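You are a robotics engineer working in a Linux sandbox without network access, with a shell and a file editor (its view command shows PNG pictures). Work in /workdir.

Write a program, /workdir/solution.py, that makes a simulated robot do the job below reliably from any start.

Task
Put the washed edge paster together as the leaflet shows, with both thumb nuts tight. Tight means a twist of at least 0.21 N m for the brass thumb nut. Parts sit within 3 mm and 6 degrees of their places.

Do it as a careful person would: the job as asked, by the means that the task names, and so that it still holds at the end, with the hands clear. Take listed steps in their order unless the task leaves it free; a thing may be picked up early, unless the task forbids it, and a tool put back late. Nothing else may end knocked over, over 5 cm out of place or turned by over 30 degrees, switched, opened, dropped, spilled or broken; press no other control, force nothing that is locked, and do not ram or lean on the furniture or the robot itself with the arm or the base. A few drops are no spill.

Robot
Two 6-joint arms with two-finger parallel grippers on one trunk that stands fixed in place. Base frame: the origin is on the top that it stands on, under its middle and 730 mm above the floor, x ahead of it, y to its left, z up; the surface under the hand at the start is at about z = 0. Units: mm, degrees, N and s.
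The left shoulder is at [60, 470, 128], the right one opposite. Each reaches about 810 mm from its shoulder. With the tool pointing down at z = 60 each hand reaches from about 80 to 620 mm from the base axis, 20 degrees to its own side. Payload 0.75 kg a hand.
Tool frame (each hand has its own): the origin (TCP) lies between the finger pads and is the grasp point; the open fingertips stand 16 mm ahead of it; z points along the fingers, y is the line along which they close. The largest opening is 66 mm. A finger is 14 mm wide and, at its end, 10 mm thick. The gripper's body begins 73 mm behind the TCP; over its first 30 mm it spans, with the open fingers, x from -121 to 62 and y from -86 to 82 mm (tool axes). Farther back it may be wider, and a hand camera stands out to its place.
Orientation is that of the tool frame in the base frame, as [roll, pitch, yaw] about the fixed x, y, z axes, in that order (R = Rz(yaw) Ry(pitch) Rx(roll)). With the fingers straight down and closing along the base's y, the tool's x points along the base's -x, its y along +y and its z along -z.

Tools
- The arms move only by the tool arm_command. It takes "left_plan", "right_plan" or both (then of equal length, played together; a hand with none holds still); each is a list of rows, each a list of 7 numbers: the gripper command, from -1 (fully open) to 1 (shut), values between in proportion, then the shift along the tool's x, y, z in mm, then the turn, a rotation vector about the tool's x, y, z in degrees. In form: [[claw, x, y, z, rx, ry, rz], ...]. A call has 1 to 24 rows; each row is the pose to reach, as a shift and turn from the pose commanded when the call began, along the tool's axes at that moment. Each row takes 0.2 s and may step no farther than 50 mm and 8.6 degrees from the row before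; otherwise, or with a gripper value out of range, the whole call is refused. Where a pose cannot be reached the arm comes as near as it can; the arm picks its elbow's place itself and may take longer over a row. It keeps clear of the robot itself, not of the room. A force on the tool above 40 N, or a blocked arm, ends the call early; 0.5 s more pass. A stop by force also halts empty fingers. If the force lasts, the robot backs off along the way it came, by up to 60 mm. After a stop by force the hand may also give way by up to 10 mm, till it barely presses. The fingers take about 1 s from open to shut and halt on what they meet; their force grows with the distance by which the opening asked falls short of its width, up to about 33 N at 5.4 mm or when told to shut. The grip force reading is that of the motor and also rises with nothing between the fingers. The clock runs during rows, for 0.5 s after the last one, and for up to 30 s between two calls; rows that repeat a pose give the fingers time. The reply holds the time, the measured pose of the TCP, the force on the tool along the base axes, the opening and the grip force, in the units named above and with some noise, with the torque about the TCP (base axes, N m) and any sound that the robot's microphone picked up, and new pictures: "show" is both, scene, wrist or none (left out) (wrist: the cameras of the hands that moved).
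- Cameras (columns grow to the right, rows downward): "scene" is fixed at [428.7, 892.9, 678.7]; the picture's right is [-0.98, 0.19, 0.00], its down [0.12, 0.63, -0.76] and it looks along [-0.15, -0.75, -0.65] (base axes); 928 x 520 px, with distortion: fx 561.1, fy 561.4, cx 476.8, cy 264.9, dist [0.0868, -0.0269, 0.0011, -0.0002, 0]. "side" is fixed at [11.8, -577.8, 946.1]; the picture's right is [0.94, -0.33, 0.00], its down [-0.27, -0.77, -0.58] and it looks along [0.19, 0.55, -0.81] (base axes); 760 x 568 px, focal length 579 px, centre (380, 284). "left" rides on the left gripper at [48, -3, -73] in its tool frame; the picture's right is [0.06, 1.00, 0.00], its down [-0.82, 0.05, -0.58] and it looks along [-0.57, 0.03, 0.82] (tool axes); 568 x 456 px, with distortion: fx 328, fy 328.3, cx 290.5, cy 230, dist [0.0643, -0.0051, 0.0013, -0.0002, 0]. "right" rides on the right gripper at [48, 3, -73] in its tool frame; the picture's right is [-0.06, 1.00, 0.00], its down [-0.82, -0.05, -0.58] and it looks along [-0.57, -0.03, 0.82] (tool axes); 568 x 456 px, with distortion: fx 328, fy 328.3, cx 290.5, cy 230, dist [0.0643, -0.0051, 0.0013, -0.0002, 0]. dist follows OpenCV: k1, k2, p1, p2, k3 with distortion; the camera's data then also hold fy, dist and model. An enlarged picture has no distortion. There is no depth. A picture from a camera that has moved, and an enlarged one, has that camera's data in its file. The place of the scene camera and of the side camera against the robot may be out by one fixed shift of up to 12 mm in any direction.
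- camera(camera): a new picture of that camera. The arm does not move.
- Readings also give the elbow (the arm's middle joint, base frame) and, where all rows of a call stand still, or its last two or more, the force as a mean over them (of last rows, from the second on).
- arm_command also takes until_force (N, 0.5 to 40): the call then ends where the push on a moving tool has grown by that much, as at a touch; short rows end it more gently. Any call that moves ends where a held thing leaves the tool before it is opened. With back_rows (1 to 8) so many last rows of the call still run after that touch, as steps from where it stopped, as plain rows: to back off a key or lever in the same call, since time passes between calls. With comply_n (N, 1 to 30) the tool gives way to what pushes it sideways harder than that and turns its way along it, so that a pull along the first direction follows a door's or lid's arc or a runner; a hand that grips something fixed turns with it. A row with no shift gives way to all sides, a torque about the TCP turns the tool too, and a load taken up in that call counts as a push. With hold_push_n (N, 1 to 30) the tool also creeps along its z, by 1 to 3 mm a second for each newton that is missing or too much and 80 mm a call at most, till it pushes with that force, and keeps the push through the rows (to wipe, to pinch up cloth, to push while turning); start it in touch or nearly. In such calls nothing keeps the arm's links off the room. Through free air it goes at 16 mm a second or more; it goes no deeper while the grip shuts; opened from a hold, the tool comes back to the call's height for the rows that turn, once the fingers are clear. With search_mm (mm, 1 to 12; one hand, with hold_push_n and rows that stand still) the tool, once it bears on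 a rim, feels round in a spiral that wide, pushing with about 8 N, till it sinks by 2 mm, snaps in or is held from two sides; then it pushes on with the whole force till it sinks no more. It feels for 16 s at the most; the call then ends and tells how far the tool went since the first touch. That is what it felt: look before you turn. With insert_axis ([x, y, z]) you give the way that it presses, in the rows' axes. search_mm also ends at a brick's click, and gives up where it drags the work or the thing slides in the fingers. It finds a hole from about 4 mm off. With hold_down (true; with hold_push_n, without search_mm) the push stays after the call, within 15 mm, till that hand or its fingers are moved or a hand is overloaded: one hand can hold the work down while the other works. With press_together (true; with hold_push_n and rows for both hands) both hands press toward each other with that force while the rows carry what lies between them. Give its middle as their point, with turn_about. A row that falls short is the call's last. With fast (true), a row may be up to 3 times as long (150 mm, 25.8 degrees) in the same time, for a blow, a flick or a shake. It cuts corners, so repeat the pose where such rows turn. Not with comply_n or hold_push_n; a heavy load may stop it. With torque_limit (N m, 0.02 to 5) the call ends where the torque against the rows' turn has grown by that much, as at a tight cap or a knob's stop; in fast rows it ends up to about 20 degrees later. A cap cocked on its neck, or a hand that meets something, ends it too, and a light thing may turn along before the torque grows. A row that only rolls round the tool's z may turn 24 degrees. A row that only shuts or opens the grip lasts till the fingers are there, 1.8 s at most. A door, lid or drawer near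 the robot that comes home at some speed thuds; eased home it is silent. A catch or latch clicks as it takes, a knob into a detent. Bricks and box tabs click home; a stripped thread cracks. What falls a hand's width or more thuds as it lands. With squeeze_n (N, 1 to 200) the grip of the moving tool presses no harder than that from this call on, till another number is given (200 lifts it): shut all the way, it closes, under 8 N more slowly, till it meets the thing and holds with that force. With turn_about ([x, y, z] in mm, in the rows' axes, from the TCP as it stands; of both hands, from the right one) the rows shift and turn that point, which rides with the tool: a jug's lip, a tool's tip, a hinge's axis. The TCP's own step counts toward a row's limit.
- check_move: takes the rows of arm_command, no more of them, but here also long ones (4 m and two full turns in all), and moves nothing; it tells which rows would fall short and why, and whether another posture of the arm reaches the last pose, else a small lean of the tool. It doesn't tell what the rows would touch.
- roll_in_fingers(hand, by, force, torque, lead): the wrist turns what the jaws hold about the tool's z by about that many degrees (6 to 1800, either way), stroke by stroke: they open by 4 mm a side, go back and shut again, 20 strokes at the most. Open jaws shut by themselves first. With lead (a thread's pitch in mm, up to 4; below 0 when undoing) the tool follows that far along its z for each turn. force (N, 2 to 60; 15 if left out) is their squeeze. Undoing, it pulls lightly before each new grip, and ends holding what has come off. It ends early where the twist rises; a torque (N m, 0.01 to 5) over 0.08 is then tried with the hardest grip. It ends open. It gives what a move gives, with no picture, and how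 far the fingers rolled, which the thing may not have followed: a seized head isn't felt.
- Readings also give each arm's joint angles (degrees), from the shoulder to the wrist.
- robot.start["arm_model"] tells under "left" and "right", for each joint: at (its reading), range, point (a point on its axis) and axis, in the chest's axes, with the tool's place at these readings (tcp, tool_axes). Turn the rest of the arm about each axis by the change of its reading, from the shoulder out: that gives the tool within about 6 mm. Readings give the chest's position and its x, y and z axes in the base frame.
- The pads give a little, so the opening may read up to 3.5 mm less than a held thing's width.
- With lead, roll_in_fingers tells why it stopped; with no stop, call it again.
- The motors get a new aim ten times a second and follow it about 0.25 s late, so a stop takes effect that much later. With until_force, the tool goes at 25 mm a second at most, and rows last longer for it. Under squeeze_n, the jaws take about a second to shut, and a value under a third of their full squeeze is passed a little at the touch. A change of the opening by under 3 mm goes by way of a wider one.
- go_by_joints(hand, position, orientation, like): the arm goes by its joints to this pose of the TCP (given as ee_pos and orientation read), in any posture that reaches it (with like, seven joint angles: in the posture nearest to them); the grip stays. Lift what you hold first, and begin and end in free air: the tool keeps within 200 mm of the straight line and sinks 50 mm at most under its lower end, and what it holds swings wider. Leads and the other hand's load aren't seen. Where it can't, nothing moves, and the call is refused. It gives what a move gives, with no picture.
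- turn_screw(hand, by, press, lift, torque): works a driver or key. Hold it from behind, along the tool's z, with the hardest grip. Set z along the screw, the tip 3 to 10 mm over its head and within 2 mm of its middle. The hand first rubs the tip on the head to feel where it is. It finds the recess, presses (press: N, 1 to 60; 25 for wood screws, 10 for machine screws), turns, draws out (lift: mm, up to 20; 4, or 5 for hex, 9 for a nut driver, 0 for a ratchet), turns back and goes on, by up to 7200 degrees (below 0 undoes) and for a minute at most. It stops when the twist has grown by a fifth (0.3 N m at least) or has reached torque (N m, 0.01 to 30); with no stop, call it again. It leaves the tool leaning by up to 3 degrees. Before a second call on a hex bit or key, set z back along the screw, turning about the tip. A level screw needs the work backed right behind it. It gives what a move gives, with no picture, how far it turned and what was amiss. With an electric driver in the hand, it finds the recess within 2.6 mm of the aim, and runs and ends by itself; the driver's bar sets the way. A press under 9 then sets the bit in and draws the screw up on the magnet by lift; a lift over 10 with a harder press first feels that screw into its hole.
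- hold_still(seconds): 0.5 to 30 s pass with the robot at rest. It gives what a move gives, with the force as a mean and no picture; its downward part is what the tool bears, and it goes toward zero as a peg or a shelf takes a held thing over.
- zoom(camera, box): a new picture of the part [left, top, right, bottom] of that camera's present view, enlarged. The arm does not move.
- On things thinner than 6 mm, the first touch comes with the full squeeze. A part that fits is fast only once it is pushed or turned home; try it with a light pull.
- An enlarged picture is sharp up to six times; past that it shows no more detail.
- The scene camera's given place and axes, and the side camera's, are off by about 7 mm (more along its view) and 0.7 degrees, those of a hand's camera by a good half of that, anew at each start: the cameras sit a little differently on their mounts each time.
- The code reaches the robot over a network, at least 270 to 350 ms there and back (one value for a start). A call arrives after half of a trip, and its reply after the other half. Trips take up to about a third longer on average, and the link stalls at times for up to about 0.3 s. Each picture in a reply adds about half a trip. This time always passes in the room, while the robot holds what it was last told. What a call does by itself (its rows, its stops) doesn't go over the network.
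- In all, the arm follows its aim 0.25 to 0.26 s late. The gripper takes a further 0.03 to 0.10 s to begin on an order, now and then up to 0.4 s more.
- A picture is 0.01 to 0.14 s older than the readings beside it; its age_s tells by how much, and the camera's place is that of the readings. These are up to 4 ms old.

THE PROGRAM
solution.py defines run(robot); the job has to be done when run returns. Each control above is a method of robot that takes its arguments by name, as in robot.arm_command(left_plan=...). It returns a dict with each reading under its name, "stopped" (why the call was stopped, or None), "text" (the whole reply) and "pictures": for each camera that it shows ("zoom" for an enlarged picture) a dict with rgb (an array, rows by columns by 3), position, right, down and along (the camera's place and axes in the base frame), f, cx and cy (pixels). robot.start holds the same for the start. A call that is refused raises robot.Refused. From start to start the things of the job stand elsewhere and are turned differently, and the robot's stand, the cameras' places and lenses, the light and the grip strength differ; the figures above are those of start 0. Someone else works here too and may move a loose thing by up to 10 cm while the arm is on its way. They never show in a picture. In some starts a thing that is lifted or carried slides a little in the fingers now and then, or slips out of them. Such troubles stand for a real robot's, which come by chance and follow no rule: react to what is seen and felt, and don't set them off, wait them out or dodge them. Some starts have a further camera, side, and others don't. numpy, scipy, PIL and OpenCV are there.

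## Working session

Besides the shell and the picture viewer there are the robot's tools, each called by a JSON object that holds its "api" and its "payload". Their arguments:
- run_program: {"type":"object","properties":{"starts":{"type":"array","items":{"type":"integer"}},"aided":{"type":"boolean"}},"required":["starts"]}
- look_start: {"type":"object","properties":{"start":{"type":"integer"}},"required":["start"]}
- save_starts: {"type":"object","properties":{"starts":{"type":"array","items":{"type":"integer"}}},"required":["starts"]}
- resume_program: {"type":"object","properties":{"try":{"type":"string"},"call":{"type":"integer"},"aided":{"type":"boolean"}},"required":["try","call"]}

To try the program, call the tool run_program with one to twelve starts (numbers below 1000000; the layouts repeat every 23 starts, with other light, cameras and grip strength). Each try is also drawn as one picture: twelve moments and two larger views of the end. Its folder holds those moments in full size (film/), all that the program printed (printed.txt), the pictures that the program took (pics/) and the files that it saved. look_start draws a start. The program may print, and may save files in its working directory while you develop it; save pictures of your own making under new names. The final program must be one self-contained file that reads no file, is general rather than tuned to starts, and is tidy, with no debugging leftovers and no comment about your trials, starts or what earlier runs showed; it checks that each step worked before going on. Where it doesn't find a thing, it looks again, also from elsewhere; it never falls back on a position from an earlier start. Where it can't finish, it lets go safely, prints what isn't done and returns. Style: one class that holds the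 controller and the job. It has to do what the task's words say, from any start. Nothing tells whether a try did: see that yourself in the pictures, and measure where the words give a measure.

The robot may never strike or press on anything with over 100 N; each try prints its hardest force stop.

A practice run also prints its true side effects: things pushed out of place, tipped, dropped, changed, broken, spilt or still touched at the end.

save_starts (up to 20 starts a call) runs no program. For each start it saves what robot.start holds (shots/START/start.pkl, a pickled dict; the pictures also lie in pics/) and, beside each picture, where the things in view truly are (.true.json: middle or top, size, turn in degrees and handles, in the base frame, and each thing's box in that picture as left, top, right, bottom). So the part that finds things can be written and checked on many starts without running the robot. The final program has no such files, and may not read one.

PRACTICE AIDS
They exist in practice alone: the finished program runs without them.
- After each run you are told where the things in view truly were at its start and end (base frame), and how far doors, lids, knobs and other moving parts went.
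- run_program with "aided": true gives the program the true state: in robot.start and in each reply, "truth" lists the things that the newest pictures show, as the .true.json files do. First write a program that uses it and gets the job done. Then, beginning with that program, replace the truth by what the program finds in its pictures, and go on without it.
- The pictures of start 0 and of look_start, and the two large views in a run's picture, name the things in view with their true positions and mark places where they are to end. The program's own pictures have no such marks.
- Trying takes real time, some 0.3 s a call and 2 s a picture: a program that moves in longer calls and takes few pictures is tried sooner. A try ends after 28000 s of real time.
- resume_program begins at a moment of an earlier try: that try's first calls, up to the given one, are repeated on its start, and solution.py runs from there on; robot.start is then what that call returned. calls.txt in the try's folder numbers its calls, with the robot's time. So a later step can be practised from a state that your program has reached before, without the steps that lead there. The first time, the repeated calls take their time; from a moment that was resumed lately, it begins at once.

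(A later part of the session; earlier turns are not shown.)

View /tmp/s200.png

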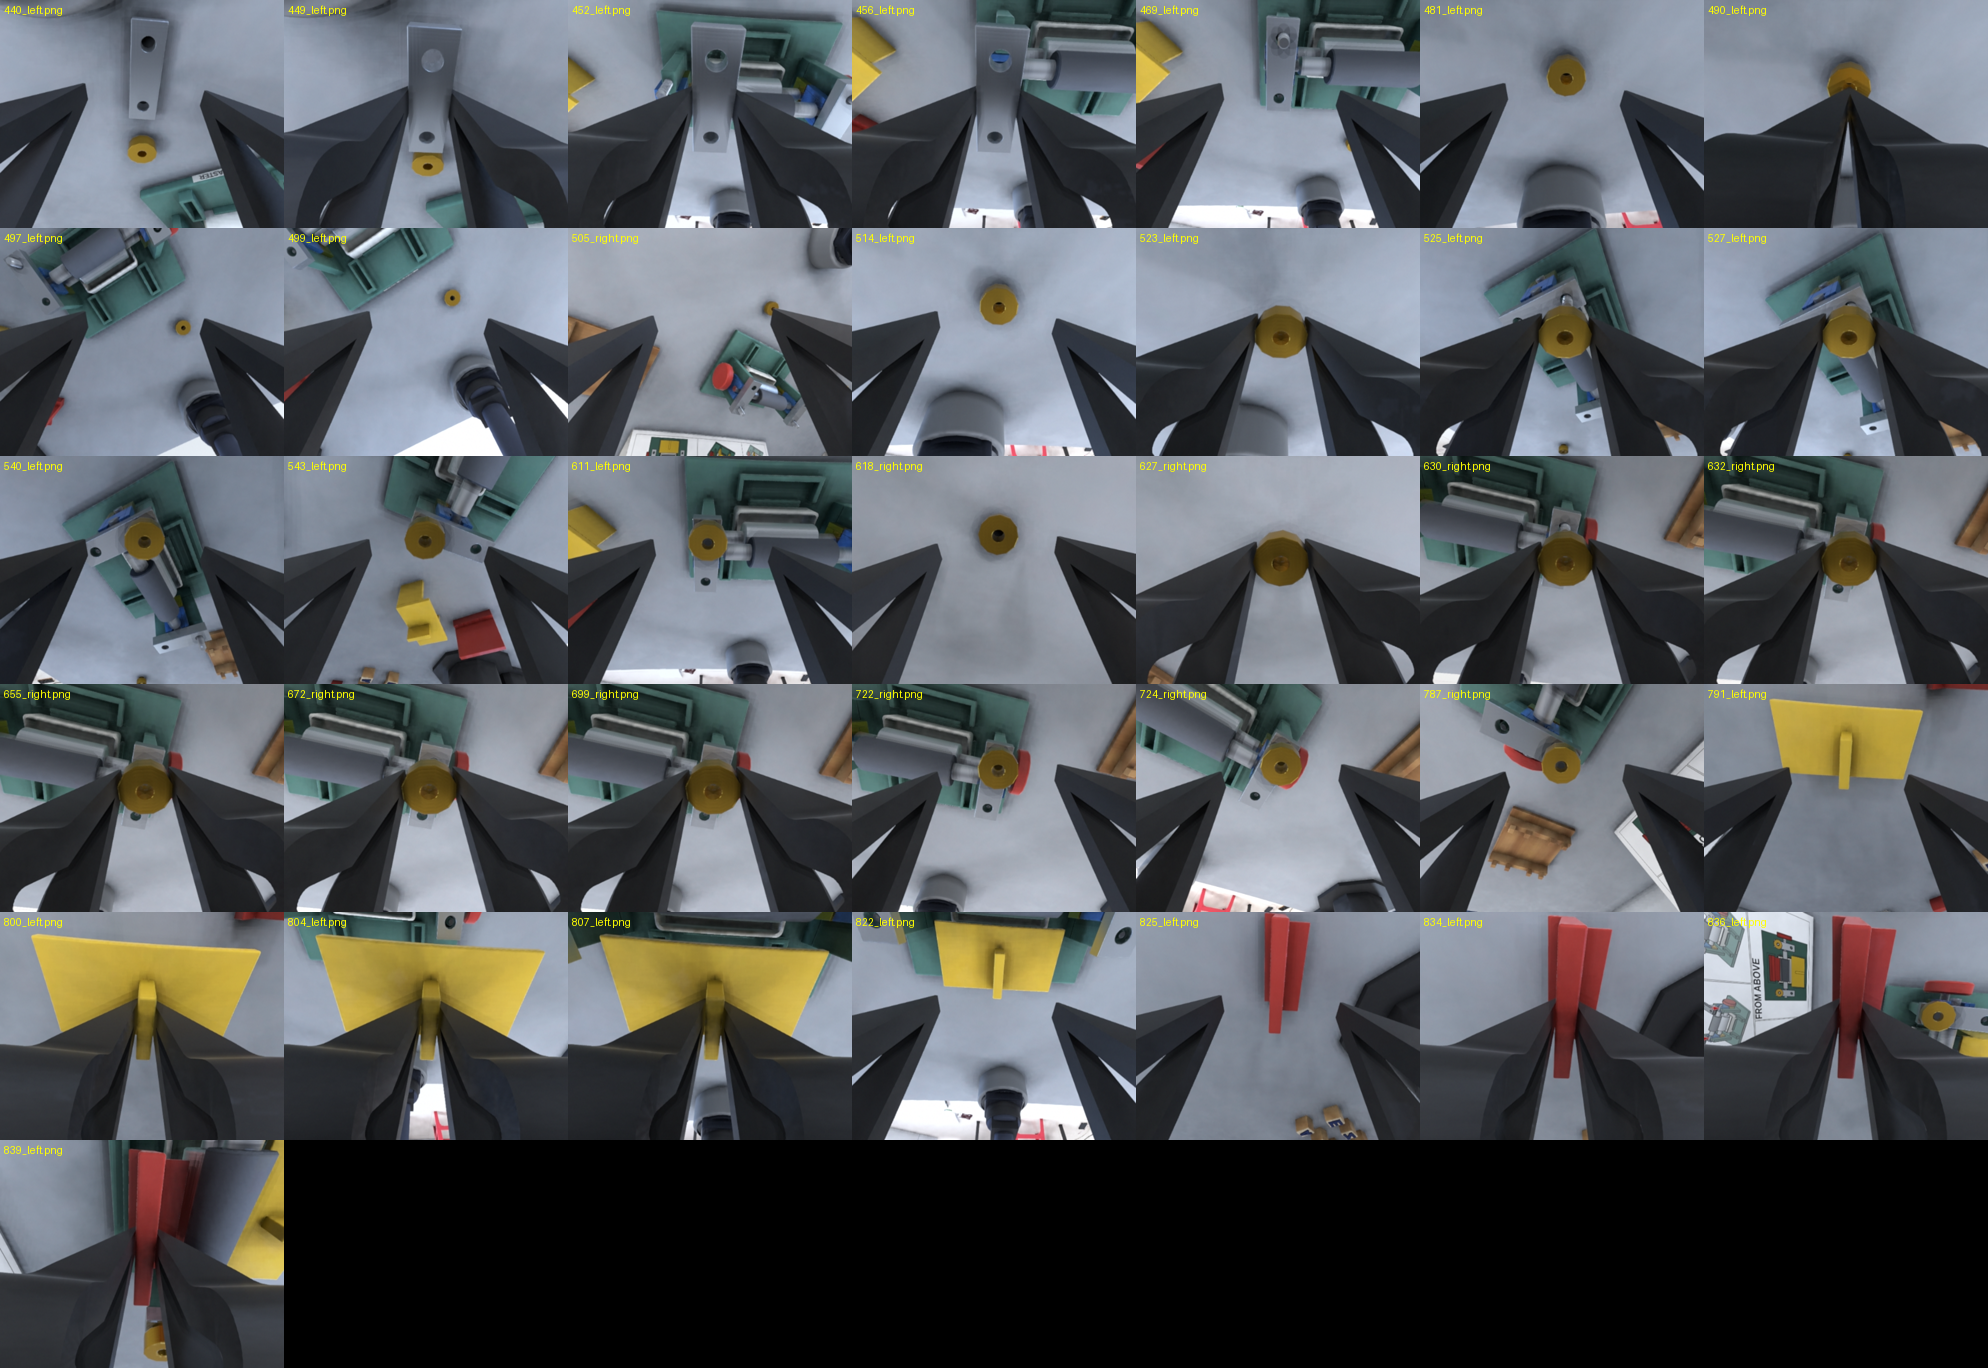

